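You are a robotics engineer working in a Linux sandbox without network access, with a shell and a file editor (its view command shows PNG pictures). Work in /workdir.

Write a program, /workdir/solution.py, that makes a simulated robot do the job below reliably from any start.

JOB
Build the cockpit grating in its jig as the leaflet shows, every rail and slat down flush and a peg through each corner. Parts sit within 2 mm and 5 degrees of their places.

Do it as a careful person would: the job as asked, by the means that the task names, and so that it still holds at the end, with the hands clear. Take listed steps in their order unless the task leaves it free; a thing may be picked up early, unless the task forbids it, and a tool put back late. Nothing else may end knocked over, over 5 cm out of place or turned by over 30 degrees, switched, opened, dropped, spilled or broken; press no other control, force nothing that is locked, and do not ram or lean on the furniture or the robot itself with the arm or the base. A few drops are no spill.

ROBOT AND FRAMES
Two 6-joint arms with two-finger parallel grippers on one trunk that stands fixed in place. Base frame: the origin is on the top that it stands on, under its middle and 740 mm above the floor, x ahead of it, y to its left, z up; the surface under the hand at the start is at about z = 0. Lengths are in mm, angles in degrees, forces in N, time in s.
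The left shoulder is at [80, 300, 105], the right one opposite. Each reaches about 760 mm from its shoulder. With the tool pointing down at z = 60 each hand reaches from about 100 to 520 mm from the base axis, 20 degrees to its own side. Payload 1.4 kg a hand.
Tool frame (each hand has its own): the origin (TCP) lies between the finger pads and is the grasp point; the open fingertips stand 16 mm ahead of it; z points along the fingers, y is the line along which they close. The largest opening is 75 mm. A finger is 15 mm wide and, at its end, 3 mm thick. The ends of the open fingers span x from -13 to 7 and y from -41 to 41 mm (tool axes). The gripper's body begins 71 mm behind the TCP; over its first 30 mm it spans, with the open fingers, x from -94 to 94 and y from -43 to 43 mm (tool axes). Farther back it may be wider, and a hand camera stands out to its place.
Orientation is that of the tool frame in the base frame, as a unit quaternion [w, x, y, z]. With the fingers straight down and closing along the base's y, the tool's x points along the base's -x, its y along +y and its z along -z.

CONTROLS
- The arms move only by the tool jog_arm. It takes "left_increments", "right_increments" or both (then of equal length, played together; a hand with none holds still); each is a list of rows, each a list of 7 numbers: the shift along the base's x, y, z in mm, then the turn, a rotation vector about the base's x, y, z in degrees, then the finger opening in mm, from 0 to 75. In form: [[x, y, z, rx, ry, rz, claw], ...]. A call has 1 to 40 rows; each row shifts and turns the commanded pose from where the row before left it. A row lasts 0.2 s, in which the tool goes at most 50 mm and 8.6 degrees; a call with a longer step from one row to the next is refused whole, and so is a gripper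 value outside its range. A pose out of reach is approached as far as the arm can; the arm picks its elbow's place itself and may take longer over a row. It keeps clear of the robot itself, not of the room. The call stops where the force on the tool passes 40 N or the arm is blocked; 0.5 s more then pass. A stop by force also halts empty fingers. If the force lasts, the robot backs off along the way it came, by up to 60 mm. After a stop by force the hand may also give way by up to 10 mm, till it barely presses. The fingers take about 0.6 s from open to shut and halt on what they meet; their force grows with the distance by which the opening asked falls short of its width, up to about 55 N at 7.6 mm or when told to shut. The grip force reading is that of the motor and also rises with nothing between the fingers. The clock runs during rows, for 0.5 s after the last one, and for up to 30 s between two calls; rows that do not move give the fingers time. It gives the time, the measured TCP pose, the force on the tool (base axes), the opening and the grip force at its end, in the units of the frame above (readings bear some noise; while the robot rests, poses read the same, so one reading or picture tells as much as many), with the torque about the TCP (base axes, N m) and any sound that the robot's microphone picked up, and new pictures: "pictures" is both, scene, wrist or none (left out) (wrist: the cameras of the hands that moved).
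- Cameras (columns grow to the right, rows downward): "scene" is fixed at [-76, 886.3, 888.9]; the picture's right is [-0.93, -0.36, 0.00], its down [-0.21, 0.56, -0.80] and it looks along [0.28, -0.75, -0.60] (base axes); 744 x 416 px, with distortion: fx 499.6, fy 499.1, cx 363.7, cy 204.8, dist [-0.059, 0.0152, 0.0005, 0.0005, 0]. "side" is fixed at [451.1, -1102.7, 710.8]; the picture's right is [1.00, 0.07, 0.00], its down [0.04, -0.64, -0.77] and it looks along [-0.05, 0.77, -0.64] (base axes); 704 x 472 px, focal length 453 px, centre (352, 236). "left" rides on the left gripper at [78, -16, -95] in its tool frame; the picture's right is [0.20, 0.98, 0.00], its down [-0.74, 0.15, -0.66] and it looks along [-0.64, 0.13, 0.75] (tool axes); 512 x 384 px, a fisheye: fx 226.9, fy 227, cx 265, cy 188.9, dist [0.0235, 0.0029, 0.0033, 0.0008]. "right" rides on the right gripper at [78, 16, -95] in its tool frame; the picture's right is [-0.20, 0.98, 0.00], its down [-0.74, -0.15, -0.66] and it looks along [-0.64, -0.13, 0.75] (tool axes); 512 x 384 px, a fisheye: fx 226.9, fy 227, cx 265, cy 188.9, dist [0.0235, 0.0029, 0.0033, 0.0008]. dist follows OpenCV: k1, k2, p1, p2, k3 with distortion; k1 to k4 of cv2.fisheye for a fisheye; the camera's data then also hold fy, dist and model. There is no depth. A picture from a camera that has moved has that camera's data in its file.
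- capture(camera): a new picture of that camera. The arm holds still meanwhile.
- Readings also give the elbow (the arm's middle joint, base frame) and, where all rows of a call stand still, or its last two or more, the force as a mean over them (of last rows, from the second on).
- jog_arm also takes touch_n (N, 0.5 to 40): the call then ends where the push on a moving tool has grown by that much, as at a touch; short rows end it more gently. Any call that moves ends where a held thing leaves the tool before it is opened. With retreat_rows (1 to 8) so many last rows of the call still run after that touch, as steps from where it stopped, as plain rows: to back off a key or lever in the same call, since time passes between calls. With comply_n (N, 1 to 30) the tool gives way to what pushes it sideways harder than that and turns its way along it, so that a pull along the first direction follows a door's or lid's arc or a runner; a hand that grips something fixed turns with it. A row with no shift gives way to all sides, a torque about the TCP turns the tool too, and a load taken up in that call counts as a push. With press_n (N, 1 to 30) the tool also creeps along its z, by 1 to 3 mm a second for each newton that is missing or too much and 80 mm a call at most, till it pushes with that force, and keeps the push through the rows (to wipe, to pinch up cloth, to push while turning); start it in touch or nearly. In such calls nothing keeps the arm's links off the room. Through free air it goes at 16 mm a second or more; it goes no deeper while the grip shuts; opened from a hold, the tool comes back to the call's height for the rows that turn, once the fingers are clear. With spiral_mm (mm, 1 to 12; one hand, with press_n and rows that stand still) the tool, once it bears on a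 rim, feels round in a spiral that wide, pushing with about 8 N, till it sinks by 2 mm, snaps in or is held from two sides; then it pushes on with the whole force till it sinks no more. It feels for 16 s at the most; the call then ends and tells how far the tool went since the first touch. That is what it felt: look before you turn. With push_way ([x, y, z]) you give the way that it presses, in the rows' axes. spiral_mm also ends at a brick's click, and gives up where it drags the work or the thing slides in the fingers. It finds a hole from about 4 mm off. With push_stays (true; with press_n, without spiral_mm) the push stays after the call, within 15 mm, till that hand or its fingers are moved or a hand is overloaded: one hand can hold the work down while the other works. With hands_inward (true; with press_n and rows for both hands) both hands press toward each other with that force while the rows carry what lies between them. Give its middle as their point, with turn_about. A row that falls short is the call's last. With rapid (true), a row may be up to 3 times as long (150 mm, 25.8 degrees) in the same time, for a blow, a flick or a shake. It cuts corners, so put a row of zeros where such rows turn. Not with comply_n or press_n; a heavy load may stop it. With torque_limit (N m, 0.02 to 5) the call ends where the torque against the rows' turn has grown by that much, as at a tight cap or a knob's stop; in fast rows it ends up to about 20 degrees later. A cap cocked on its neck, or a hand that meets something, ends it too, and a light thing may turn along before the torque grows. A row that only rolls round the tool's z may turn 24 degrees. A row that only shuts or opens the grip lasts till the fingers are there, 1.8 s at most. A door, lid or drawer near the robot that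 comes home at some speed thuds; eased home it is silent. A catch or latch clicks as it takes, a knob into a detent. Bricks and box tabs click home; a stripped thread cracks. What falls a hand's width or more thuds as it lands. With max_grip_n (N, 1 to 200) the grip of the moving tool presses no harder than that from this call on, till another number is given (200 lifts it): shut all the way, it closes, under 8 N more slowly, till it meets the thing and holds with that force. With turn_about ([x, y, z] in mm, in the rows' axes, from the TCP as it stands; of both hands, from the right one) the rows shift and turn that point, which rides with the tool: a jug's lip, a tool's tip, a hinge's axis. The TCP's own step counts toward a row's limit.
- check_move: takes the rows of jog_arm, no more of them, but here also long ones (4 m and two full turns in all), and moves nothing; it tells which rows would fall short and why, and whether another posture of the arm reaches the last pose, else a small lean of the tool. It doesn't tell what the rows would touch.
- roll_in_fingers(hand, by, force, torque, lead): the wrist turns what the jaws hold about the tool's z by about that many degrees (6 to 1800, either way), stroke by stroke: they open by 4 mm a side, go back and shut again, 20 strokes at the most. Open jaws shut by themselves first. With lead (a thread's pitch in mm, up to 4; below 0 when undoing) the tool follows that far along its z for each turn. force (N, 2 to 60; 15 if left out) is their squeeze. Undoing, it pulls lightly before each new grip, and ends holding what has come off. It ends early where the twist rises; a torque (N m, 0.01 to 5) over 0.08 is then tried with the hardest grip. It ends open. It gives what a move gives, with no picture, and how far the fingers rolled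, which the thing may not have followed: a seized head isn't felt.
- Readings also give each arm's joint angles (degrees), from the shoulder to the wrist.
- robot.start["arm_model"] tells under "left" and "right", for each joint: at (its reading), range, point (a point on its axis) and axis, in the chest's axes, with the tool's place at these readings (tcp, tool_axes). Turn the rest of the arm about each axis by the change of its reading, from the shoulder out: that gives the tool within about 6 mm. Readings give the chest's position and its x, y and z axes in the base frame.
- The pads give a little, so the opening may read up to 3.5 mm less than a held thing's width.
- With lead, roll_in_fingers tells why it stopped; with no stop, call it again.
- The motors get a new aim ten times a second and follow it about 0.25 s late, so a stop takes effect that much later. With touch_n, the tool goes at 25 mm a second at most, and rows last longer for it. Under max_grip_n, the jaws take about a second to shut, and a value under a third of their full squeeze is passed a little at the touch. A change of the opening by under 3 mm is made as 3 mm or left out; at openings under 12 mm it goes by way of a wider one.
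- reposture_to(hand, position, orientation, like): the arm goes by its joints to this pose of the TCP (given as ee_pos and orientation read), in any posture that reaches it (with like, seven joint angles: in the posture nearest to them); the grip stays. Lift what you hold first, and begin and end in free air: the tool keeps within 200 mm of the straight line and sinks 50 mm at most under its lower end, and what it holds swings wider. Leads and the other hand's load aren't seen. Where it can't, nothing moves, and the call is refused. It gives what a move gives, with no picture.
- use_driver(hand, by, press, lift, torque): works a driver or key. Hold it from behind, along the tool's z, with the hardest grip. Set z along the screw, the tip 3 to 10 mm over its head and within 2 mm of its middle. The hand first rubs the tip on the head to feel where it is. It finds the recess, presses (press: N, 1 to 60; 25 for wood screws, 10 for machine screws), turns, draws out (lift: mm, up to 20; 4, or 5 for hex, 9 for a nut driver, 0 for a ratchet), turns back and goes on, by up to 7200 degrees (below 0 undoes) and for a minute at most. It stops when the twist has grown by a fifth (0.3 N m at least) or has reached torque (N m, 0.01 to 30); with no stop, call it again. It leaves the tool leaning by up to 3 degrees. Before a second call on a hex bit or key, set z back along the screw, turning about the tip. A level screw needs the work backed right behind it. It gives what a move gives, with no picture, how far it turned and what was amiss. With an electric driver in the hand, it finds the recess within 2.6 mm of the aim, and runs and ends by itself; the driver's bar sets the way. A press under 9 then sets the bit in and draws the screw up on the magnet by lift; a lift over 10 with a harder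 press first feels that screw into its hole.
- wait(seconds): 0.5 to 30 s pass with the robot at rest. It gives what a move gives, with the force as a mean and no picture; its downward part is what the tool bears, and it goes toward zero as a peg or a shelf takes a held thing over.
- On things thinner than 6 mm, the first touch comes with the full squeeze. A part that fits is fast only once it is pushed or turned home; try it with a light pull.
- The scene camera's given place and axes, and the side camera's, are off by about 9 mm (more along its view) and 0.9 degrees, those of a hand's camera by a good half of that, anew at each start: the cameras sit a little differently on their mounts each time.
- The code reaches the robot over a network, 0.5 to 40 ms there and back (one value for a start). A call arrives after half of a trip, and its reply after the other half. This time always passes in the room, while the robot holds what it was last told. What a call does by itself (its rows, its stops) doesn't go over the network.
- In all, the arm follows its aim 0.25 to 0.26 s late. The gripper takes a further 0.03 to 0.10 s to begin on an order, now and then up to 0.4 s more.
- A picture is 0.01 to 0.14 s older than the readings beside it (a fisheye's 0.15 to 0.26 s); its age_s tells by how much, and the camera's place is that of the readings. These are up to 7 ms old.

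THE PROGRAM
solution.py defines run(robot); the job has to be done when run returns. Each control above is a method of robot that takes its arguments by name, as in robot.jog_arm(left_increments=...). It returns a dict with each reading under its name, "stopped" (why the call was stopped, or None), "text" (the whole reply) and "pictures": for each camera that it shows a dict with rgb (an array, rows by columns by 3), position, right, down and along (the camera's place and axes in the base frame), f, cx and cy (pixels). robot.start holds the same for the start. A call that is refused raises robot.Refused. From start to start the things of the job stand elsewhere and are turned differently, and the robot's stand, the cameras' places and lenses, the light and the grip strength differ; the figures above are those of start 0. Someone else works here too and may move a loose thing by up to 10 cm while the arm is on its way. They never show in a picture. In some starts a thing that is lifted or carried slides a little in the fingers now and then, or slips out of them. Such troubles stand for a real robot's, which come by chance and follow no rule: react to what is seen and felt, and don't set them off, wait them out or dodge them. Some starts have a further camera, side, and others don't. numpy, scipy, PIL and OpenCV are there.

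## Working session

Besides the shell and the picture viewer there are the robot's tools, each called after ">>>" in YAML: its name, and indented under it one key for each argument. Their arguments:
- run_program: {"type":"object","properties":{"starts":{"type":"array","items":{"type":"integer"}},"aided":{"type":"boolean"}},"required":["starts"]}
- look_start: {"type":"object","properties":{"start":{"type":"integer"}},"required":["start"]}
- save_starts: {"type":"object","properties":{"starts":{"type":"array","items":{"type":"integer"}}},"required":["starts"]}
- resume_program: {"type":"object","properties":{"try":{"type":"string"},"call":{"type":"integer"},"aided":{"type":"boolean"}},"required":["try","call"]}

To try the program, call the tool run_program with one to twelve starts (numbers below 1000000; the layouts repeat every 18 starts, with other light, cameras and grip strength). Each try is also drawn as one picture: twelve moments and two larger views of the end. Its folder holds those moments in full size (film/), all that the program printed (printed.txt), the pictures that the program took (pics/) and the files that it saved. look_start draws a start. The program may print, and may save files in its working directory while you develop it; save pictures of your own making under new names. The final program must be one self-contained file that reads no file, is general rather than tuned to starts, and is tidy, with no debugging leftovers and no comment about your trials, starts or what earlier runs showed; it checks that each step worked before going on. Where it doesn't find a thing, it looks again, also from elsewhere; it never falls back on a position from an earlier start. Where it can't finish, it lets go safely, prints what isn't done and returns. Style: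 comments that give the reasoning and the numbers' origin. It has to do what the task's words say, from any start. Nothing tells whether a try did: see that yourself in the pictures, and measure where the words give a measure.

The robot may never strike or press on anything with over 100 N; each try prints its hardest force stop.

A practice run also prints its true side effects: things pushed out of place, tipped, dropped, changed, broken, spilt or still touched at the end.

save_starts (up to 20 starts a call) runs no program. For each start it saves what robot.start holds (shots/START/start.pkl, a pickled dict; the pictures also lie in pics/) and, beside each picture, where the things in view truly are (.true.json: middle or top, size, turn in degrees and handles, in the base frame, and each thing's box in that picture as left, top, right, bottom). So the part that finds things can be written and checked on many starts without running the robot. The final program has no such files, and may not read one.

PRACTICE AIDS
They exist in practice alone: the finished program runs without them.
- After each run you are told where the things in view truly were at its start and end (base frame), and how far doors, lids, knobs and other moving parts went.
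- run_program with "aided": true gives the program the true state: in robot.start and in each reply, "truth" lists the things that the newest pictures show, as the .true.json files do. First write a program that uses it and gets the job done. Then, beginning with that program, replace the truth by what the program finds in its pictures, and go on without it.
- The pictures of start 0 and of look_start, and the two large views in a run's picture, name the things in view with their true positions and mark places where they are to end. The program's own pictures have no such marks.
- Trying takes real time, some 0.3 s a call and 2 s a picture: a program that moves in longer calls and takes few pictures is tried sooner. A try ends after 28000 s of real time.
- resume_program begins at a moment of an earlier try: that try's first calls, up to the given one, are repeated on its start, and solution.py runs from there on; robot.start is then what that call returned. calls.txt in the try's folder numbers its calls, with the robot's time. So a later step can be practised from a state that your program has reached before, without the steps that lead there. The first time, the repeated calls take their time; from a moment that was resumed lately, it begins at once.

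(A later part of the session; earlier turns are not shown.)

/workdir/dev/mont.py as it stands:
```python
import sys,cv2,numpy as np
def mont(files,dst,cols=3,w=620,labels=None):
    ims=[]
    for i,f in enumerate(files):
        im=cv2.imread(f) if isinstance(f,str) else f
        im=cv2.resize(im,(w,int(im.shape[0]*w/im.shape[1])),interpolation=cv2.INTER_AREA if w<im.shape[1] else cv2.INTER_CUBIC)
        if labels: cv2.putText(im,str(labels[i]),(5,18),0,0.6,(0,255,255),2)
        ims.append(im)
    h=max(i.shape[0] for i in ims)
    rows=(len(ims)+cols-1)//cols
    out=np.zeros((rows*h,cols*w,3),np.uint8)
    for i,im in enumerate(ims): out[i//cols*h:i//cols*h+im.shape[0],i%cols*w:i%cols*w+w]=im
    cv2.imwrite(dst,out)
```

View /workdir/dev/a.png

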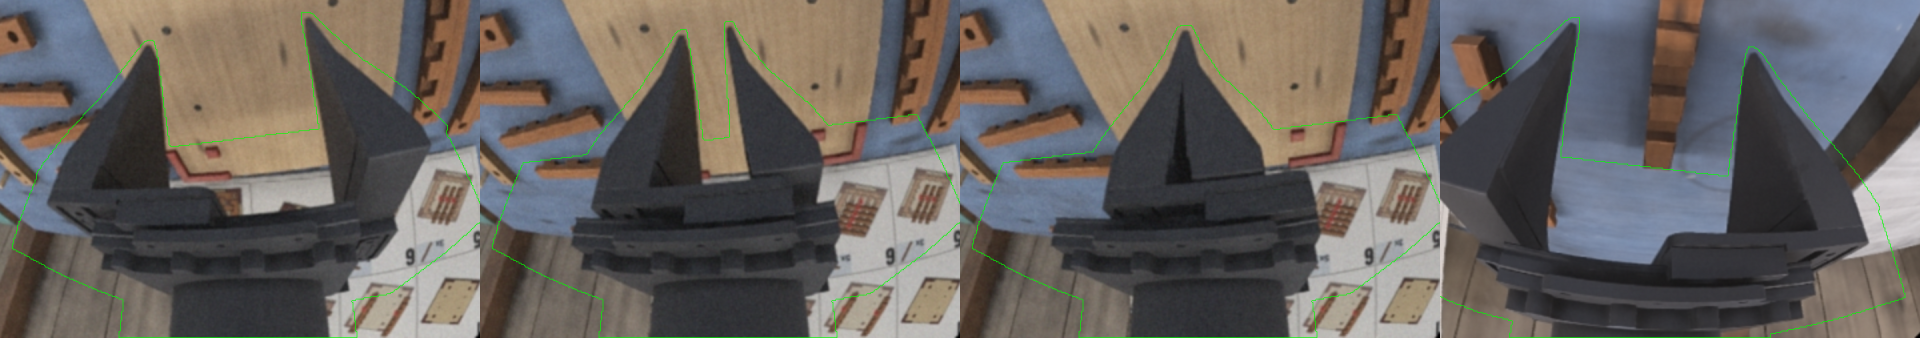

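```bash
cd /workdir && ls -la . src dev runs
```

```text
.:
total 44
drwxr-xr-x  8 agent agent 4096 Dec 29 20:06 .
drwxr-xr-x 22 root  root  4096 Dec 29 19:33 ..
drwxr-xr-x  2 agent agent 4096 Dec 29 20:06 dev
drwxr-xr-x  2 agent agent 4096 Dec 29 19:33 pics
drwxr-xr-x  8 agent agent 4096 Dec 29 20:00 runs
drwxr-xr-x 20 agent agent 4096 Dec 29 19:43 shots
-rw-r--r--  1 agent agent 4880 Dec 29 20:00 solution.py
drwxr-xr-x  2 agent agent 4096 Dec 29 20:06 src
drwxr-xr-x  3 agent agent 4096 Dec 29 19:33 start0

dev:
total 3144
drwxr-xr-x 2 agent agent    4096 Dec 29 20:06 .
drwxr-xr-x 8 agent agent    4096 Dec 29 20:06 ..
-rw-r--r-- 1 agent agent  893136 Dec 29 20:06 a.png
-rw-r--r-- 1 agent agent 2221543 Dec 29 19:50 b.png
-rw-r--r-- 1 agent agent    7718 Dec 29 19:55 ba4.pkl
-rw-r--r-- 1 agent agent    1375 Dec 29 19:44 base0.py
-rw-r--r-- 1 agent agent     297 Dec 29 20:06 build.py
-rw-r--r-- 1 agent agent    1511 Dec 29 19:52 col.py
-rw-r--r-- 1 agent agent    2965 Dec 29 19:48 kin.py
-rw-r--r-- 1 agent agent     577 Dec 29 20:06 lib.py
-rw-r--r-- 1 agent agent     628 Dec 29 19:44 mont.py
-rw-r--r-- 1 agent agent    1755 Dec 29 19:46 t1.py
-rw-r--r-- 1 agent agent     644 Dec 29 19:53 t2.py
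-rw-r--r-- 1 agent agent     751 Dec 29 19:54 t3.py
-rw-r--r-- 1 agent agent    3063 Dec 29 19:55 t4.py
-rw-r--r-- 1 agent agent    1640 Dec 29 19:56 t5.py
-rw-r--r-- 1 agent agent     785 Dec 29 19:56 t6.py
-rw-r--r-- 1 agent agent    2422 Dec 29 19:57 t7.py
-rw-r--r-- 1 agent agent     899 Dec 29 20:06 t8.py
-rw-r--r-- 1 agent agent     313 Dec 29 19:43 up.py
-rw-r--r-- 1 agent agent    1463 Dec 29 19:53 vis0.py
-rw-r--r-- 1 agent agent   13202 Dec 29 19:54 vis1.py

runs:
total 32
drwxr-xr-x 8 agent agent 4096 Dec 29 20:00 .
drwxr-xr-x 8 agent agent 4096 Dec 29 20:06 ..
drwxr-xr-x 4 agent agent 4096 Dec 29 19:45 002_start0
drwxr-xr-x 4 agent agent 4096 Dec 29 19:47 003_start0
drwxr-xr-x 4 agent agent 4096 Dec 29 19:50 004_start0
drwxr-xr-x 4 agent agent 4096 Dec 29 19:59 005_start0
drwxr-xr-x 4 agent agent 4096 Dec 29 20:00 006_start1
drwxr-xr-x 4 agent agent 4096 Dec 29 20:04 007_start1

src:
total 48
drwxr-xr-x 2 agent agent  4096 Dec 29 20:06 .
drwxr-xr-x 8 agent agent  4096 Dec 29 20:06 ..
-rw-r--r-- 1 agent agent  8875 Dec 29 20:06 10_frames.py
-rw-r--r-- 1 agent agent 11524 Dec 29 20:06 20_shapes.py
-rw-r--r-- 1 agent agent 14017 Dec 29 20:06 30_vision.py
```

```bash
cd /workdir && cat src/10_frames.py src/20_shapes.py
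```

```text
"""Build the cockpit grating in its jig.

The leaflet's order is kept: two long rails, two short rails, four corner pegs,
three long bearers, five cross slats.

Lengths are in mm, angles in radians unless multiplied by DEG. A pose is a 4x4
matrix; a twist is (rotation vector, shift) about a stated centre.
"""
import itertools

import cv2
import numpy as np
from numpy.lib.stride_tricks import sliding_window_view
from scipy.ndimage import gaussian_filter1d

DEG = np.pi / 180
HANDS = ("left", "right")


# ---------------------------------------------------------------- frames

def rot_x(a):
    c, s = np.cos(a), np.sin(a)
    return np.array([[1, 0, 0], [0, c, -s], [0, s, c]])


def rot_y(a):
    c, s = np.cos(a), np.sin(a)
    return np.array([[c, 0, s], [0, 1, 0], [-s, 0, c]])


def rot_z(a):
    c, s = np.cos(a), np.sin(a)
    return np.array([[c, -s, 0], [s, c, 0], [0, 0, 1]])


def rot_about(vector):
    return cv2.Rodrigues(np.array(vector, float))[0]


def rot_vector(R):
    w = np.array([R[2, 1] - R[1, 2], R[0, 2] - R[2, 0], R[1, 0] - R[0, 1]]) / 2
    s, c = np.linalg.norm(w), (np.trace(R) - 1) / 2
    if s < 1e-4:
        return w if c > 0 else cv2.Rodrigues(np.ascontiguousarray(R))[0].ravel()
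    return w * np.arctan2(s, c) / s


def pose(R=None, p=(0, 0, 0)):
    T = np.eye(4)
    if R is not None:
        T[:3, :3] = R
    T[:3, 3] = p
    return T


def shift(x=0.0, y=0.0, z=0.0):
    return pose(None, (x, y, z))


def inverse(T):
    return pose(T[:3, :3].T, -T[:3, :3].T @ T[:3, 3])


def apply(T, points):
    return np.asarray(points) @ T[:3, :3].T + T[:3, 3]


def unit(v):
    return v / (np.linalg.norm(v, axis=-1, keepdims=True) + 1e-12)


def heading(T):
    return np.arctan2(T[1, 0], T[0, 0])


def motion(twist, centre):
    """The rigid motion that a twist about this centre stands for."""
    R = rot_about(twist[:3])
    return pose(R, centre - R @ centre + twist[3:])


def twist_between(T0, T1, centre):
    E = T1 @ inverse(T0)
    return np.r_[rot_vector(E[:3, :3]), apply(E, centre) - centre]


def blend(T0, T1, share):
    """A pose on the straight way from T0 to T1."""
    return motion(twist_between(T0, T1, T0[:3, 3]) * share, T0[:3, 3]) @ T0


def spread(turn, move):
    """Six standard deviations of a twist from degrees and millimetres."""
    return np.r_[np.broadcast_to(turn, 3) * DEG, np.broadcast_to(move, 3)]


# ---------------------------------------------------------------- the arms' build
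# Link sizes are those of robot.start["arm_model"]. Joints here are: base turn,
# shoulder, elbow, wrist pitch, wrist lean, roll; all zero with the upper arm
# upright and the tool pointing down.

DOWN = np.diag([-1.0, 1.0, -1.0])
ARM_BASE = {"left": np.array([60.0, 300, 105]), "right": np.array([60.0, -300, 105])}
READ_SIGN = {"left": np.array([-1, 1, 1, 1, 1, 1]), "right": np.array([1, 1, 1, 1, -1, -1])}
SHOULDER, UPPER_ARM, FOREARM, WRIST = 20.0, 264.0, (245.0, 60.0), 74.05
TOOL = pose(DOWN, (-44.0, 0, -166.25))
JOINT_MIN = np.array([-148, -88, -88, -178, -88, -118]) * DEG
JOINT_MAX = np.array([148, 118, 85, -2, 88, 118]) * DEG


def links(hand, q):
    """The frames of the six links and of the tool."""
    steps = (pose(rot_z(q[0]), ARM_BASE[hand]), pose(rot_y(q[1]), (SHOULDER, 0, 0)),
             pose(rot_y(q[2]), (0, 0, UPPER_ARM)), pose(rot_y(q[3]), (FOREARM[0], 0, FOREARM[1])),
             pose(rot_x(q[4]), (0, 0, -WRIST)), pose(rot_z(q[5])), TOOL)
    return list(itertools.accumulate(steps, np.matmul))


def forward(hand, q):
    return links(hand, q)[-1]


def solve_joints(hand, T):
    """Joint angles for a tool pose (elbow up), or None beyond the arm's length."""
    flange = T @ inverse(TOOL)
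    w = flange[:3, 3] - ARM_BASE[hand]
    turn = np.arctan2(w[1], w[0])
    M = rot_z(-turn) @ flange[:3, :3]
    pitch = np.arctan2(M[0, 2], M[2, 2])
    x = np.hypot(w[0], w[1]) - SHOULDER + WRIST * np.sin(pitch)
    z = w[2] + WRIST * np.cos(pitch)
    fore = np.hypot(*FOREARM)
    c = (x * x + z * z - UPPER_ARM ** 2 - fore ** 2) / (2 * UPPER_ARM * fore)
    if abs(c) >= 1:
        return None
    bend = np.arccos(c)
    shoulder = np.arctan2(x, z) - np.arctan2(fore * np.sin(bend), UPPER_ARM + fore * c)
    elbow = bend - np.arctan2(*FOREARM)
    return np.array([turn, shoulder, elbow, pitch - shoulder - elbow,
                     -np.arcsin(np.clip(M[1, 2], -1, 1)), np.arctan2(M[1, 0], M[1, 1])])


def within_limits(q, margin=2 * DEG):
    """The elbow also has to stay 16 degrees short of straight, where the arm loses its hold."""
    return (q is not None and (q > JOINT_MIN + margin).all() and (q < JOINT_MAX - margin).all()
            and q[2] > -np.arctan2(*FOREARM) + 16 * DEG)


def read_pose(reply, hand):
    w, *v = unit(np.array(reply[hand + "_orientation"], float))
    return pose(rot_about(unit(np.array(v)) * 2 * np.arctan2(np.linalg.norm(v), w)),
                reply[hand + "_ee_pos"])


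def read_joints(reply, hand):
    """Joint readings are rounded to 0.1 degree, so they are refined by the finer position reading."""
    q = (np.delete(reply[hand + "_joint angles"], 2) - [0, 0, 90, 90, 90, 0]) * READ_SIGN[hand] * DEG
    T = forward(hand, q)
    J = np.array([twist_between(T, forward(hand, q + 1e-4 * e), T[:3, 3]) for e in np.eye(6)]).T / 1e-4
    weight = 1 / spread(0.06, 0.1) ** 2
    miss = twist_between(T, read_pose(reply, hand), T[:3, 3])
    return q + np.linalg.solve((J.T * weight) @ J + np.eye(6) / (0.04 * DEG) ** 2, J.T @ (weight * miss))


def nominal_mount(hand):
    """The hand camera in the tool frame, as the task gives it."""
    s = 1 if hand == "right" else -1
    u, _, v = np.linalg.svd([[-0.203 * s, -0.738, -0.643], [0.979, -0.153 * s, -0.133 * s], [0, -0.657, 0.754]])
    return pose(u @ v, (78, 16 * s, -94.4))


class Calibration:
    """Where an arm's tool and camera truly are, given its joint readings.

    The unknowns are joint offsets, the base's tilt and shift, the camera's mount,
    the joints' sag under gravity and their backlash. They differ at each start
    and are learnt from the pictures; SPREAD is how far they may be from zero.
    """
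    OFFSET, TILT, SHIFT, MOUNT, SAG, BACKLASH = (slice(0, 6), slice(6, 8), slice(8, 11), slice(11, 17),
                                                 slice(17, 21), slice(21, 27))
    SPREAD = np.r_[np.array([1.5, 1.5, 1.5, 3, 2, 2]) * DEG, [0.7 * DEG] * 2, [12] * 3, spread(0.6, 6),
                   np.array([0.05, 0.1, 0.8, 0.8]) * DEG, [0.12 * DEG] * 6]
    # Rough masses (kg) and centres of the links after the base, and each one's joint axis.
    MASSES = ((1.5, (0, 0, 130), 1), (1.0, (122, 0, 54), 1), (0.5, (0, 0, -57), 1), (1.1, (0, 0, -55), 0))
    MEAN_TORQUE = np.array([8.0, 5.0, 0, 0])

    def __init__(self, hand):
        self.hand = hand
        self.values = np.zeros(len(self.SPREAD))
        self.nominal = nominal_mount(hand)

    def gravity_torque(self, q):
        frames = links(self.hand, q)[1:5]
        mass = np.array([m for m, _, _ in self.MASSES])
        centres = np.array([apply(T, c) for T, (_, c, _) in zip(frames, self.MASSES)])
        torque = []
        for k, (T, (_, _, axis)) in enumerate(zip(frames, self.MASSES)):
            lever = mass[k:] @ (centres[k:] - T[:3, 3])
            torque.append(9.81e-3 * (lever[0] * T[1, axis] - lever[1] * T[0, axis]))
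        return np.array(torque) - self.MEAN_TORQUE

    def base(self, v):
        return motion(np.r_[v[self.TILT], 0, v[self.SHIFT]], ARM_BASE[self.hand])

    def joint_error(self, q, way, v):
        error = v[self.OFFSET] + v[self.BACKLASH] * way
        error[1:5] += v[self.SAG] * self.gravity_torque(q)
        return error

    def tool(self, q, way=0.0, values=None):
        """`way` is the sense, -1 to 1, in which each joint moved last."""
        v = self.values if values is None else values
        return self.base(v) @ forward(self.hand, q + self.joint_error(q, way, v))

    def mount(self, values=None):
        v = self.values if values is None else values
        return motion(v[self.MOUNT], self.nominal[:3, 3]) @ self.nominal

    def camera(self, q, way, values=None):
        return self.tool(q, way, values) @ self.mount(values)

    def camera_slopes(self, q, way):
        """How the camera's twist changes with each unknown."""
        T = self.camera(q, way)
        steps = self.SPREAD * 1e-3
        return np.array([twist_between(T, self.camera(q, way, self.values + step), T[:3, 3])
                         for step in np.diag(steps)]).T / steps

    def joints(self, T, way=0.0, margin=2 * DEG):
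        """The readings at which the tool truly is at T, or None out of reach."""
        q = solve_joints(self.hand, inverse(self.base(self.values)) @ T)
        if q is None:
            return None
        q = q - self.joint_error(q, way, self.values)
        return q if within_limits(q, margin) else None
# ---------------------------------------------------------------- the things' shapes
# The parts' outer sizes are the kit's; notches, holes and the jig were measured in
# close pictures. A bar lies along its x with its underside at z = 0.

LONG_RAIL, SHORT_RAIL, PEG, BEARER, SLAT = "long rail", "short rail", "corner peg", "long bearer", "cross slat"
JIG, RACK, LEAFLET = "jig", "peg rack", "leaflet"
BARS = (LONG_RAIL, SHORT_RAIL, BEARER, SLAT)
PITCH = 42.0
BOARD_TOP, STOP_TOP, BAR_HEIGHT = 12.2, 18.6, 20.0
PEG_RADIUS, PEG_LENGTH = 5.85, 34.0
BEVEL = 0.7

BENCH, TEAK, BOARD, RED, PALE, STEEL, PAPER = range(7)
# Each material's colour on a face that looks up, and the shade of that face, of the
# four upright ones and of a bore's wall.
TOP_COLOURS = np.array([[105, 120, 145], [152, 104, 74], [182, 156, 124], [156, 100, 92], [200, 178, 145],
                        [95, 90, 85], [175, 172, 168]], float)
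SHADES = np.array([1, 0.47, 0.47, 0.47, 0.47, 0.33])
PALETTE = (TOP_COLOURS[:, None] * SHADES[:, None]).reshape(-1, 3)


class Blocks:
    """A shape made of boxes (x0, x1, y0, y1, z0, z1, material), with bores and screw heads."""

    def __init__(self, boxes, bores=(), screws=()):
        boxes = np.array(boxes, float)
        self.los = np.minimum(boxes[:, 0:6:2], boxes[:, 1:6:2])
        self.his = np.maximum(boxes[:, 0:6:2], boxes[:, 1:6:2])
        self.lo, self.hi = self.los.min(0), self.his.max(0)
        self.materials = boxes[:, 6].astype(int)
        self.bores, self.screws = bores, screws
        rows = list(self.straight_edges())
        for x, y, radius, _, top in (*bores, *screws):
            for a in np.linspace(0, 2 * np.pi, 14 if radius > 5 else 6, endpoint=False):
                out = np.array([np.cos(a), np.sin(a), 0])
                rows.append(np.r_[[x, y, top] + radius * out, -out[1], out[0], 0, 0, 0, 1, 0, 0, 0, 1])
        rows = np.array(rows)
        self.points, self.tangents, self.faces = rows[:, :3], rows[:, 3:6], rows[:, 6:12].reshape(-1, 2, 3)
        self.convex = rows[:, 12] > 0

    def straight_edges(self):
        """Points on the union's edges: where one or three of four neighbouring cells are solid."""
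        grid = [np.unique(np.r_[self.los[:, a], self.his[:, a]].round(4)) for a in range(3)]
        cells = np.stack(np.meshgrid(*[(g[1:] + g[:-1]) / 2 for g in grid], indexing="ij"), -1)[..., None, :]
        solid = np.pad(((cells > self.los) & (cells < self.his)).all(-1).any(-1), 1)
        e = np.eye(3)
        for a, b, c in ((0, 1, 2), (1, 2, 0), (2, 0, 1)):
            for j, k in itertools.product(range(len(grid[b])), range(len(grid[c]))):
                around = solid.transpose(a, b, c)[1:-1, j:j + 2, k:k + 2].reshape(-1, 4)
                count = around.sum(1)
                code = np.where(count == 1, around.argmax(1), np.where(count == 3, 4 + around.argmin(1), -1))
                cuts = np.r_[0, np.flatnonzero(np.diff(code)) + 1, len(code)]
                for first, last in zip(cuts, cuts[1:]):
                    if code[first] < 0:
                        continue
                    convex, corner = code[first] < 4, code[first] % 4
                    normals = np.r_[e[b] * (1 - corner // 2 * 2), e[c] * (1 - corner % 2 * 2)] * (1 if convex else -1)
                    start, length = grid[a][first], grid[a][last] - grid[a][first]
                    n, clear = max(1, round(length / (6 if length > 100 else 3.5))), min(1.2, length / 4)
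                    for u in start + clear + (np.arange(n) + 0.5) * (length - 2 * clear) / n:
                        yield np.r_[e[a] * u + e[b] * grid[b][j] + e[c] * grid[c][k], e[a], normals, convex]

    def edges(self, eye):
        """Edge points that face the eye, their tangents, and how far the bevel sets their outline back."""
        sight = unit(eye - self.points)
        facing = np.einsum("nfi,ni->nf", self.faces, sight)
        seen = np.where(self.convex, (facing > 0).any(1), (facing > 0).all(1))
        across = unit(np.cross(sight, self.tangents))
        reach = np.einsum("nfi,ni->nf", self.faces, across)
        outline = self.convex & (reach.prod(1) > 0)
        setback = -BEVEL * (outline * np.sign(reach[:, 0]) * np.abs(reach).min(1))[:, None] * across
        return self.points[seen], self.tangents[seen], setback[seen]

    def cast(self, eye, rays):
        """The rays that hit: their index, distance, the face's normal and its material."""
        slope = 1 / np.where(np.abs(rays) < 1e-9, 1e-9, rays)
        a, b = (self.lo - eye) * slope, (self.hi - eye) * slope
        hit = np.flatnonzero(np.maximum(np.minimum(a, b).max(1), 0) < np.maximum(a, b).min(1))
        a, b = (self.los - eye) * slope[hit, None], (self.his - eye) * slope[hit, None]
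        near = np.minimum(a, b)
        depth = near.max(2)
        depth[(depth > np.maximum(a, b).min(2)) | (depth < 0)] = np.inf
        row = np.flatnonzero(np.isfinite(depth).any(1))
        box = depth[row].argmin(1)
        hit, depth, axis = hit[row], depth[row, box], near[row, box].argmax(1)
        rays, material = rays[hit], self.materials[box]
        normal = -np.eye(3)[axis] * np.sign(rays)
        at, keep = eye + rays * depth[:, None], np.ones(len(hit), bool)
        for x, y, radius, bottom, top in self.bores:
            inside = (axis == 2) & (np.hypot(at[:, 0] - x, at[:, 1] - y) < radius)
            normal[inside] = 0
            out = at[inside] + rays[inside] * (top - bottom) / np.abs(rays[inside, 2:])
            keep[inside] = np.hypot(out[:, 0] - x, out[:, 1] - y) > radius
        for x, y, radius, _, _ in self.screws:
            material[(axis == 2) & (np.hypot(at[:, 0] - x, at[:, 1] - y) < radius)] = STEEL
        return hit[keep], depth[keep], normal[keep], material[keep]

    def distance(self, points):
        """Signed distance of points from the shape."""
        out = np.maximum(self.los - points[:, None], points[:, None] - self.his)
        return (np.linalg.norm(np.maximum(out, 0), axis=2) + np.minimum(out.max(2), 0)).min(1)

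    def skin(self):
        """Points that stand for the shape in tests for room."""
        return self.points[self.convex][::3]


class Dowel:
    """A peg, along z from its foot."""
    lo = np.array([-PEG_RADIUS, -PEG_RADIUS, 0])
    hi = np.array([PEG_RADIUS, PEG_RADIUS, PEG_LENGTH])

    @staticmethod
    def ring(angles):
        return np.stack([np.cos(angles), np.sin(angles), 0 * angles], 1)

    def edges(self, eye):
        toward = np.arctan2(eye[1], eye[0])
        half = np.arccos(min(1, PEG_RADIUS / (np.hypot(eye[0], eye[1]) + 1e-6)))
        angles = np.arange(16) * np.pi / 8
        out, along = self.ring(toward + angles), self.ring(toward + angles + np.pi / 2)
        points, tangents, setback = [], [], []
        for z, sense in ((0, -1), (PEG_LENGTH, 1)):
            rim = out * PEG_RADIUS + [0, 0, z]
            across = unit(np.cross(eye - rim, along))
            a, b = (across * out).sum(1), across[:, 2] * sense
            seen = (np.cos(angles) > np.cos(half)) | ((eye[2] - z) * sense > 0)
            points.append(rim[seen])
            tangents.append(along[seen])
            setback.append((-BEVEL * ((a * b > 0) * np.sign(a) * np.minimum(abs(a), abs(b)))[:, None] * across)[seen])
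        heights = np.outer(np.arange(2, PEG_LENGTH - 1, 2.0), [0, 0, 1])
        for side in self.ring(toward + np.array([-half, half])):
            points.append(side * PEG_RADIUS + heights)
            tangents.append(0 * heights + [0, 0, 1])
            setback.append(0 * heights)
        return np.concatenate(points), np.concatenate(tangents), np.concatenate(setback)

    def cast(self, eye, rays):
        a, b = rays[:, 0] ** 2 + rays[:, 1] ** 2 + 1e-12, rays[:, :2] @ eye[:2]
        root = b * b - a * (eye[:2] @ eye[:2] - PEG_RADIUS ** 2)
        hit = np.flatnonzero(root > 0)
        rays, a, b, root = rays[hit], a[hit], b[hit], np.sqrt(root[hit])
        rise = np.where(np.abs(rays[:, 2]) < 1e-9, 1e-9, rays[:, 2])
        caps = np.sort([-eye[2] / rise, (PEG_LENGTH - eye[2]) / rise], axis=0)
        wall = (-b - root) / a
        depth = np.maximum(caps[0], wall)
        keep = (depth < np.minimum(caps[1], (root - b) / a)) & (depth > 0)
        normal = np.where((caps[0] > wall)[:, None], np.outer(-np.sign(rise), [0, 0, 1]),
                          (eye + rays * depth[:, None]) * [1, 1, 0] / PEG_RADIUS)
        return hit[keep], depth[keep], normal[keep], np.full(keep.sum(), PALE)

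    def distance(self, points):
        out = np.stack([np.hypot(points[:, 0], points[:, 1]) - PEG_RADIUS,
                        np.abs(points[:, 2] - PEG_LENGTH / 2) - PEG_LENGTH / 2], 1)
        return np.linalg.norm(np.maximum(out, 0), axis=1) + np.minimum(out.max(1), 0)

    def skin(self):
        ring = self.ring(np.arange(8) * np.pi / 4) * PEG_RADIUS
        return np.concatenate([ring + [0, 0, z] for z in np.linspace(0, PEG_LENGTH, 5)])


def teeth(half_length, notches):
    """The spans of wood that notches 20.5 mm wide leave standing along a bar."""
    ends = [-half_length, *(PITCH * (k - (notches - 1) / 2) + s * 10.25 for k in range(notches) for s in (-1, 1)),
            half_length]
    return list(zip(ends[::2], ends[1::2]))


def make_shapes():
    corners = list(itertools.product((-1, 1), repeat=2))
    jig = [(-162.2, 162.2, -120.2, 120.2, 0, BOARD_TOP, BOARD)]
    for a, b in corners:
        for x0, x1, y0, y1 in ((148.4, 160, 58, 118.4), (99.9, 148.4, 106.6, 118.4), (99.9, 113.9, 59.55, 73.5)):
            jig.append((a * x0, a * x1, b * y0, b * y1, BOARD_TOP, STOP_TOP, RED))
    # Both kinds of rail have their pockets on their +y side.
    return {
        JIG: Blocks(jig, screws=[(a * 42, b * 63, 3.55, BOARD_TOP, BOARD_TOP) for a, b in corners]),
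        LONG_RAIL: Blocks([(-148, 148, -16, 16, 0, 10, TEAK), (-115.75, 115.75, -16, 3.8, 10, 20, TEAK)]
                          + [(a, b, 3.8, 16, 10, 20, TEAK) for a, b in teeth(115.75, 5)],
                          bores=[(x, 0, 6.0, 0, 10) for x in (-132, 132)]),
        SHORT_RAIL: Blocks([(-73.8, 73.8, -16, 16, 0, 10, TEAK), (-106, 106, -16, 3.8, 10, 20, TEAK)]
                           + [(a, b, 3.8, 16, 10, 20, TEAK) for a, b in teeth(106, 3)],
                           bores=[(x, 0, 6.0, 10, 20) for x in (-90, 90)]),
        BEARER: Blocks([(-115.75, 115.75, -10, 10, 0, 10, TEAK)]
                       + [(a, b, -10, 10, 10, 20, TEAK) for a, b in teeth(128, 5)]),
        SLAT: Blocks([(-86, 86, -10, 10, 10, 20, TEAK)] + [(a, b, -10, 10, 0, 10, TEAK) for a, b in teeth(73.8, 3)]),
        PEG: Dowel(),
    }


SHAPES = make_shapes()

# A finger's cross-sections in the tool frame, from tip to root: z, x from, x to, thickness.
FINGER = np.array([[19.5, 2, 6, 2.4], [12, -7, 7, 4], [0, -19, 7, 7], [-20, -39, 7, 14], [-40, -65, 7, 25],
                   [-56, -100, 7, 31]])
# The point of a fingertip that a picture shows as its apex; y counts outward from the pad.
FINGER_APEX = np.array([4.0, 1.2, 19.0])


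class Thing:
    """Something on the bench, with the pose it is believed to have."""

    def __init__(self, kind, T):
        self.kind, self.shape, self.T = kind, SHAPES[kind], T
        self.middle = (self.shape.lo + self.shape.hi) / 2
        self.radius = np.linalg.norm(self.shape.hi - self.middle)
        self.held_by = None
        self.seat = None

    @property
    def centre(self):
        return apply(self.T, self.middle)

    def distance(self, points):
        return self.shape.distance(apply(inverse(self.T), points))
```

```bash
cd /workdir && cat src/30_vision.py dev/build.py dev/lib.py
```

```text
# ---------------------------------------------------------------- fitting shapes to pictures

class Lens:
    def __init__(self, picture):
        self.focal = np.array([picture["f"], picture.get("fy", picture["f"])])
        self.centre = np.array([picture["cx"], picture["cy"]])
        self.fisheye = picture.get("model") == "fisheye"
        k = np.array(picture.get("dist", np.zeros(5)), float)
        self.series = np.r_[k[3::-1], 1] if self.fisheye else np.r_[k[1::-1], 1]

    def project(self, points):
        r = np.hypot(points[..., 0], points[..., 1]) + 1e-9
        angle = np.arctan2(r, points[..., 2])
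        t = angle if self.fisheye else np.tan(np.minimum(angle, 1.0))
        return points[..., :2] * (t * np.polyval(self.series, t * t) / r)[..., None] * self.focal + self.centre

    def rays(self, pixels):
        a = (pixels - self.centre) / self.focal
        t = r = np.hypot(a[..., 0], a[..., 1]) + 1e-9
        for _ in range(5):
            t = r / np.polyval(self.series, t * t)
        angle = t if self.fisheye else np.arctan(t)
        return np.concatenate([a * (np.sin(angle) / r)[..., None], np.cos(angle)[..., None]], -1)


def sample(image, pixels):
    pixels = pixels.astype(np.float32)
    return cv2.remap(image, pixels[..., 0], pixels[..., 1], cv2.INTER_LINEAR, borderMode=cv2.BORDER_REPLICATE)


def tones(rgb):
    """Log brightness and two log colour ratios: steps in them don't depend on light or colour cast."""
    r, g, b = np.moveaxis(np.log(rgb + 8.0), -1, 0)
    return np.stack([(r + g + b) / 3, 1.5 * (r - g), 1.5 * (g - b)], -1)


def cast(things, eye, rays):
    """For each ray the distance to what it meets, that face's place in the palette and the thing's index."""
    depth = np.where(rays[:, 2] < -1e-6, -eye[2] / np.minimum(rays[:, 2], -1e-6), 1e5)
    colour, owner = np.zeros(len(rays), int), np.full(len(rays), -1)
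    for k, thing in enumerate(things):
        R, offset = thing.T[:3, :3], thing.centre - eye
        gap = offset @ offset - thing.radius ** 2
        near = np.flatnonzero(rays @ offset > np.sqrt(gap)) if gap > 0 else np.arange(len(rays))
        if len(near):
            hit, t, normal, material = thing.shape.cast((eye - thing.T[:3, 3]) @ R, rays[near] @ R)
            hit = near[hit]
            # A thing believed to lie a little under the bench's top still covers it.
            front = t < depth[hit] + 8 * (owner[hit] < 0)
            hit, normal = hit[front], normal[front] @ R.T
            side = np.round(np.arctan2(normal[:, 1], normal[:, 0]) / (np.pi / 2)).astype(int) % 4
            face = np.where(normal[:, 2] > 0.5, 0, np.where(normal.any(1), 1 + side, 5))
            depth[hit], colour[hit], owner[hit] = t[front], material[front] * len(SHADES) + face, k
    return depth, colour, owner


def gripper_mask(lens, mount, opening, size):
    """The pixels that a hand's own fingers and body cover."""
    mask = np.zeros(size, np.uint8)

    def cover(corners):
        corners = np.array(corners, float)
        fine = corners[:, None, None] + (corners[None, :, None] - corners[:, None, None]) * np.linspace(0, 1, 5)[:, None]
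        pixels = lens.project(apply(inverse(mount), fine.reshape(-1, 3)))
        cv2.fillConvexPoly(mask, cv2.convexHull(pixels.round().astype(np.int32)), 1)

    for side, k in itertools.product((-1, 1), range(len(FINGER) - 1)):
        cover([(x, side * (opening / 2 + y), z) for z, x0, x1, t in FINGER[k:k + 2] for x in (x0, x1) for y in (0, t)])
    cover(list(itertools.product((8, -100), (-66, 66), (-52, -85))))
    cover(list(itertools.product((-10, -80), (-32, 32), (-85, -260))))
    return cv2.dilate(mask, np.ones((3, 3), np.uint8)) > 0


class Edges:
    """Points on the things' edges and, along each one's normal, the places where a picture matches it."""

    def choose(self, expected, tolerance):
        """Each point's best match near the expected shift: its shift, weight (0 to 1) and error."""
        weight = self.score * np.exp(-0.5 * ((self.shifts - expected[:, None]) / tolerance) ** 2)
        best = np.arange(len(weight)), weight.argmax(1)
        return self.shifts[best], weight[best], self.errors[best]

    def agreement(self, thing):
        """The share of a thing's edges that the picture confirms, and how many there were to see."""
        own = (self.owner == self.things.index(thing)) & self.telling if thing in self.things else np.zeros(0, bool)
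        return (float(self.weight[own].mean()), int(own.sum())) if own.any() else (0.0, 0)


class View:
    """A picture with the pose that its camera is believed to have."""
    ACROSS = np.arange(-3.75, 4, 0.5)                                  # a profile's pixels across an edge
    WINDOW = np.exp(-0.5 * (np.arange(-3.5, 3.6, 0.5) / 2.2) ** 2)
    BLUR = 2.0                                                         # the cameras' blur, in half pixels

    def __init__(self, picture, T, hidden=None):
        self.rgb, self.lens, self.T = picture["rgb"], Lens(picture), T
        self.image = self.rgb.astype(np.float32)
        usable = np.zeros(self.rgb.shape[:2], np.uint8)
        usable[2:-2, 2:-2] = 1
        if self.lens.fisheye:
            # The fisheye's picture ends in a circle of about 262 pixels.
            v, u = np.indices(usable.shape)
            usable[np.hypot(u - self.lens.centre[0], v - self.lens.centre[1]) > 258] = 0
        if hidden is not None:
            usable[hidden] = 0
        self.free = cv2.distanceTransform(usable, cv2.DIST_L2, 3)
        self.palette = PALETTE

    @property
    def eye(self):
        return self.T[:3, 3]

    def project(self, points):
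        return self.lens.project((points - self.eye) @ self.T[:3, :3])

    def rays(self, pixels):
        return self.lens.rays(pixels) @ self.T[:3, :3].T

    def margin(self, pixels):
        """How many pixels these places lie from anything that can't be used."""
        u, v = np.moveaxis(pixels.round().astype(int), -1, 0)
        return self.free[v.clip(0, self.free.shape[0] - 1), u.clip(0, self.free.shape[1] - 1)]

    def visible_edges(self, targets, things):
        found = [[], [], [], []]
        for k, thing in enumerate(targets):
            points, tangents, setback = thing.shape.edges(apply(inverse(thing.T), self.eye))
            R = thing.T[:3, :3]
            for column, part in zip(found, (apply(thing.T, points), tangents @ R.T, setback @ R.T, [k] * len(points))):
                column.append(part)
        points, tangents, setback, owner = map(np.concatenate, found)
        pixels, distance = self.project(points), np.linalg.norm(points - self.eye, axis=1)
        seen = self.margin(pixels) > 3
        seen[seen] = cast(things, self.eye, unit(points[seen] - self.eye))[0] > distance[seen] - 1 - 9 * (points[seen, 2] < 0)
        slopes = np.stack([self.project(points + 0.01 * e) - pixels for e in np.eye(3)], -1) / 0.01
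        along = np.einsum("nij,nj->ni", slopes, tangents)
        # Edges seen end-on say nothing; of the rest one per 2.5 pixels and direction is enough.
        seen &= np.linalg.norm(along, axis=1) * distance > 0.3 * self.lens.focal[0]
        direction = np.round(np.arctan2(along[:, 1], along[:, 0]) / (np.pi / 3)) % 3
        cell = np.where(seen, np.c_[pixels // 2.5, direction].astype(int) @ [3000, 3, 1], -1)
        keep = np.unique(cell, return_index=True)[1]
        keep = keep[seen[keep]]
        e = Edges()
        e.things, e.points, e.owner, e.uv, e.along = list(targets), points[keep], owner[keep], pixels[keep], unit(along[keep])
        e.normal = e.along[:, ::-1] * [-1, 1]
        e.slope = np.einsum("ni,nij->nj", e.normal, slopes[keep])
        e.setback = (e.slope * setback[keep]).sum(1)
        return e

    def measure(self, targets, things, reach):
        """Draw the profile expected across each edge and look for it within `reach` pixels."""
        e = self.visible_edges(targets, things)
        if len(e.points) < 4:
            return None

        def line(steps):
            return e.uv[:, None] + e.normal[:, None] * steps[:, None]

        e.reach = reach
        e.colours = cast(things, self.eye, self.rays(line(self.ACROSS).reshape(-1, 2)))[1].reshape(len(e.uv), -1)
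        drawn = np.diff(tones(gaussian_filter1d(self.palette[e.colours], self.BLUR, axis=1, mode="nearest")), axis=1)
        pixels = line(np.arange(-3.75 - reach, 4 + reach, 0.5))
        profile = sum(sample(self.image, pixels + a * e.along[:, None]) for a in (-1.2, 0, 1.2)) / 3
        e.profile = gaussian_filter1d(profile, 1.0, axis=1, mode="nearest")
        seen = np.diff(tones(e.profile), axis=1)

        size = len(self.WINDOW)
        product = np.einsum("nscu,nuc->ns", sliding_window_view(seen, size, axis=1), drawn * self.WINDOW[:, None])
        seen_power = sliding_window_view((seen * seen).sum(2), size, axis=1) @ self.WINDOW
        drawn_power = ((drawn * drawn).sum(2) @ self.WINDOW + 1e-9)[:, None]
        # 4e-4 is the power that grain alone gives a profile.
        likeness = product / np.sqrt(drawn_power * (seen_power + 4e-4))
        steps = np.arange(-reach, reach + 0.1, 0.5)
        likeness[self.margin(line(steps)) < 2.5] = 0
        e.telling = drawn_power[:, 0] > 1e-3
        a, b, c = likeness[:, :-2], likeness[:, 1:-1], likeness[:, 2:]
        peak = (b >= a) & (b > c) & (b > 0.5) & e.telling[:, None]
        gain = np.maximum(product / drawn_power, 1e-3)[:, 1:-1]
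        e.shifts = steps[1:-1] + peak * 0.25 * (a - c) / np.minimum(a - 2 * b + c, -1e-6) - e.setback[:, None]
        e.score = peak * np.clip((b - 0.45) / 0.45, 0, 1) * np.minimum(1, np.minimum(1.7 * gain, 2.5 / gain))
        e.errors = np.sqrt(0.3 ** 2 + 5e-4 / np.minimum(drawn_power, seen_power[:, 1:-1] + 1e-6))
        return e

    def learn_colours(self, e, shifts):
        """Fit the palette to the matched profiles, since the faces' shades depend on the light."""
        good = np.flatnonzero(e.weight > 0.3)
        if len(good) < 20:
            return
        first = np.round((shifts + e.setback + e.reach)[good] * 2).astype(int).clip(0, int(4 * e.reach))
        seen = e.profile[good[:, None], first[:, None] + np.arange(len(self.ACROSS))][:, 2:-2].reshape(-1, 3)
        mix = gaussian_filter1d(np.eye(len(PALETTE), dtype=np.float32)[e.colours[good]], self.BLUR, axis=1, mode="nearest")
        mix = mix[:, 2:-2].reshape(-1, len(PALETTE))
        usual = PALETTE * seen.mean(0) / (mix @ PALETTE).mean(0)
        self.palette = np.maximum(np.linalg.solve(mix.T @ mix + 8 * np.eye(len(usual)), mix.T @ seen + 8 * usual), 5)

    def fit(self, targets, covariance, things, reaches, riders=()):
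        """Move the camera and the targets till their edges match the picture.

        `covariance` is that of the twists of camera and targets, in this order. Riders move
        along with the camera. Returns the edges, with the twists and their new covariance.
        """
        items = [self, *targets]
        prior = np.linalg.inv(covariance)
        total = np.zeros(len(prior))
        for reach in reaches:
            e = self.measure(targets, things, reach)
            if e is None:
                return None
            centres = [self.eye.copy()] + [thing.centre for thing in targets]
            J = np.zeros((len(e.points), len(prior)))
            J[:, :6] = -np.c_[np.cross(e.points - self.eye, e.slope), e.slope]
            for k, thing in enumerate(targets):
                own = e.owner == k
                J[own, 6 * k + 6:6 * k + 12] = np.c_[np.cross(e.points[own] - centres[k + 1], e.slope[own]), e.slope[own]]
                if thing in riders:
                    J[own, :6] = 0
            step = np.zeros(len(prior))
            for tolerance in np.geomspace(max(0.6 * reach, 1), max(0.15 * reach, 0.8), 7):
                shifts, e.weight, errors = e.choose(J @ step, tolerance)
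                # Neighbouring points err alike, so six of them count as one.
                weights = e.weight / (errors ** 2 + (0.25 * tolerance) ** 2) / 6
                information = (J.T * weights) @ J + prior
                step = np.linalg.solve(information, J.T @ (weights * shifts) - prior @ total)
            total += step
            moves = [motion(twist, centre) for twist, centre in zip(step.reshape(-1, 6), centres)]
            for item, move in zip(items, moves):
                item.T = (moves[0] @ move if item in riders else move) @ item.T
            if reach <= 5:
                self.learn_colours(e, shifts)
        e.twists, e.covariance = total, np.linalg.inv(information)
        return e


def find_fingertips(pictures, lens, mount, opening):
    """The pixels of both fingertips, or None.

    The fingers are dark and stay put in the picture, so the brightest of several
    pictures shows them as two clean wedges.
    """
    bright = np.max([cv2.GaussianBlur(rgb.max(2).astype(np.float32), (0, 0), 0.6) for rgb in pictures], axis=0)
    ahead, aside = np.meshgrid(np.arange(-34, 34, 0.25), np.arange(-30, 30, 0.25), indexing="ij")
    tips = []
    for side in (-1, 1):
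        points = (np.array([FINGER_APEX, FINGER_APEX + [0, 1.8, -16]]) + [0, opening / 2, 0]) * [1, side, 1]
        tip, root = lens.project(apply(inverse(mount), points))
        axis = unit(tip - root)
        pixels = tip + ahead[..., None] * axis + aside[..., None] * axis[::-1] * [-1, 1]
        patch = sample(bright, pixels)
        dark, light = np.percentile(patch[:20], 12), np.percentile(patch[-100:], 30)
        labels = cv2.connectedComponents((patch < (dark + light) / 2).astype(np.uint8))[1]
        if light < 1.4 * dark or not labels[:8].any():
            return None
        wedge = labels == np.bincount(labels[:8][labels[:8] > 0]).argmax()
        end = np.flatnonzero(wedge.any(1))[-1]
        # A fingertip is under 12 pixels wide.
        if not 10 < end < len(wedge) - 8 or wedge[end - 8].sum() > 48:
            return None
        tips.append(pixels[end - 8:end - 3][wedge[end - 8:end - 3]].mean(0) + 1.5 * axis)
    return np.array(tips)
import sys,glob
def source(): return '\n\n'.join(open(f).read().rstrip()+'\n' for f in sorted(glob.glob('/workdir/src/*.py')))
if __name__=='__main__':
    s=source()
    for f in sys.argv[1:]: s+='\n\n'+open(f).read()
    open('/workdir/solution.py','w').write(s);compile(s,'solution.py','exec')
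import sys,glob,pickle,json,time
sys.path.insert(0,'/workdir/dev')
for _f in sorted(glob.glob('/workdir/src/*.py')): exec(compile(open(_f).read(),_f,'exec'))
np.set_printoptions(precision=2,suppress=True,linewidth=200)
from mont import mont
def overlay(view,m,s=2):
    im=cv2.resize(view.rgb[:,:,::-1],None,fx=s,fy=s,interpolation=cv2.INTER_CUBIC)
    if m is not None:
        for (u,v),w,e in zip(m.uv,m.weight,m.telling):
            cv2.circle(im,(int((u+.5)*s*8-4),int((v+.5)*s*8-4)),8,(0,255,0) if w>.3 else (0,0,255) if e else (255,0,0),-1,cv2.LINE_AA,3)
    return im
```

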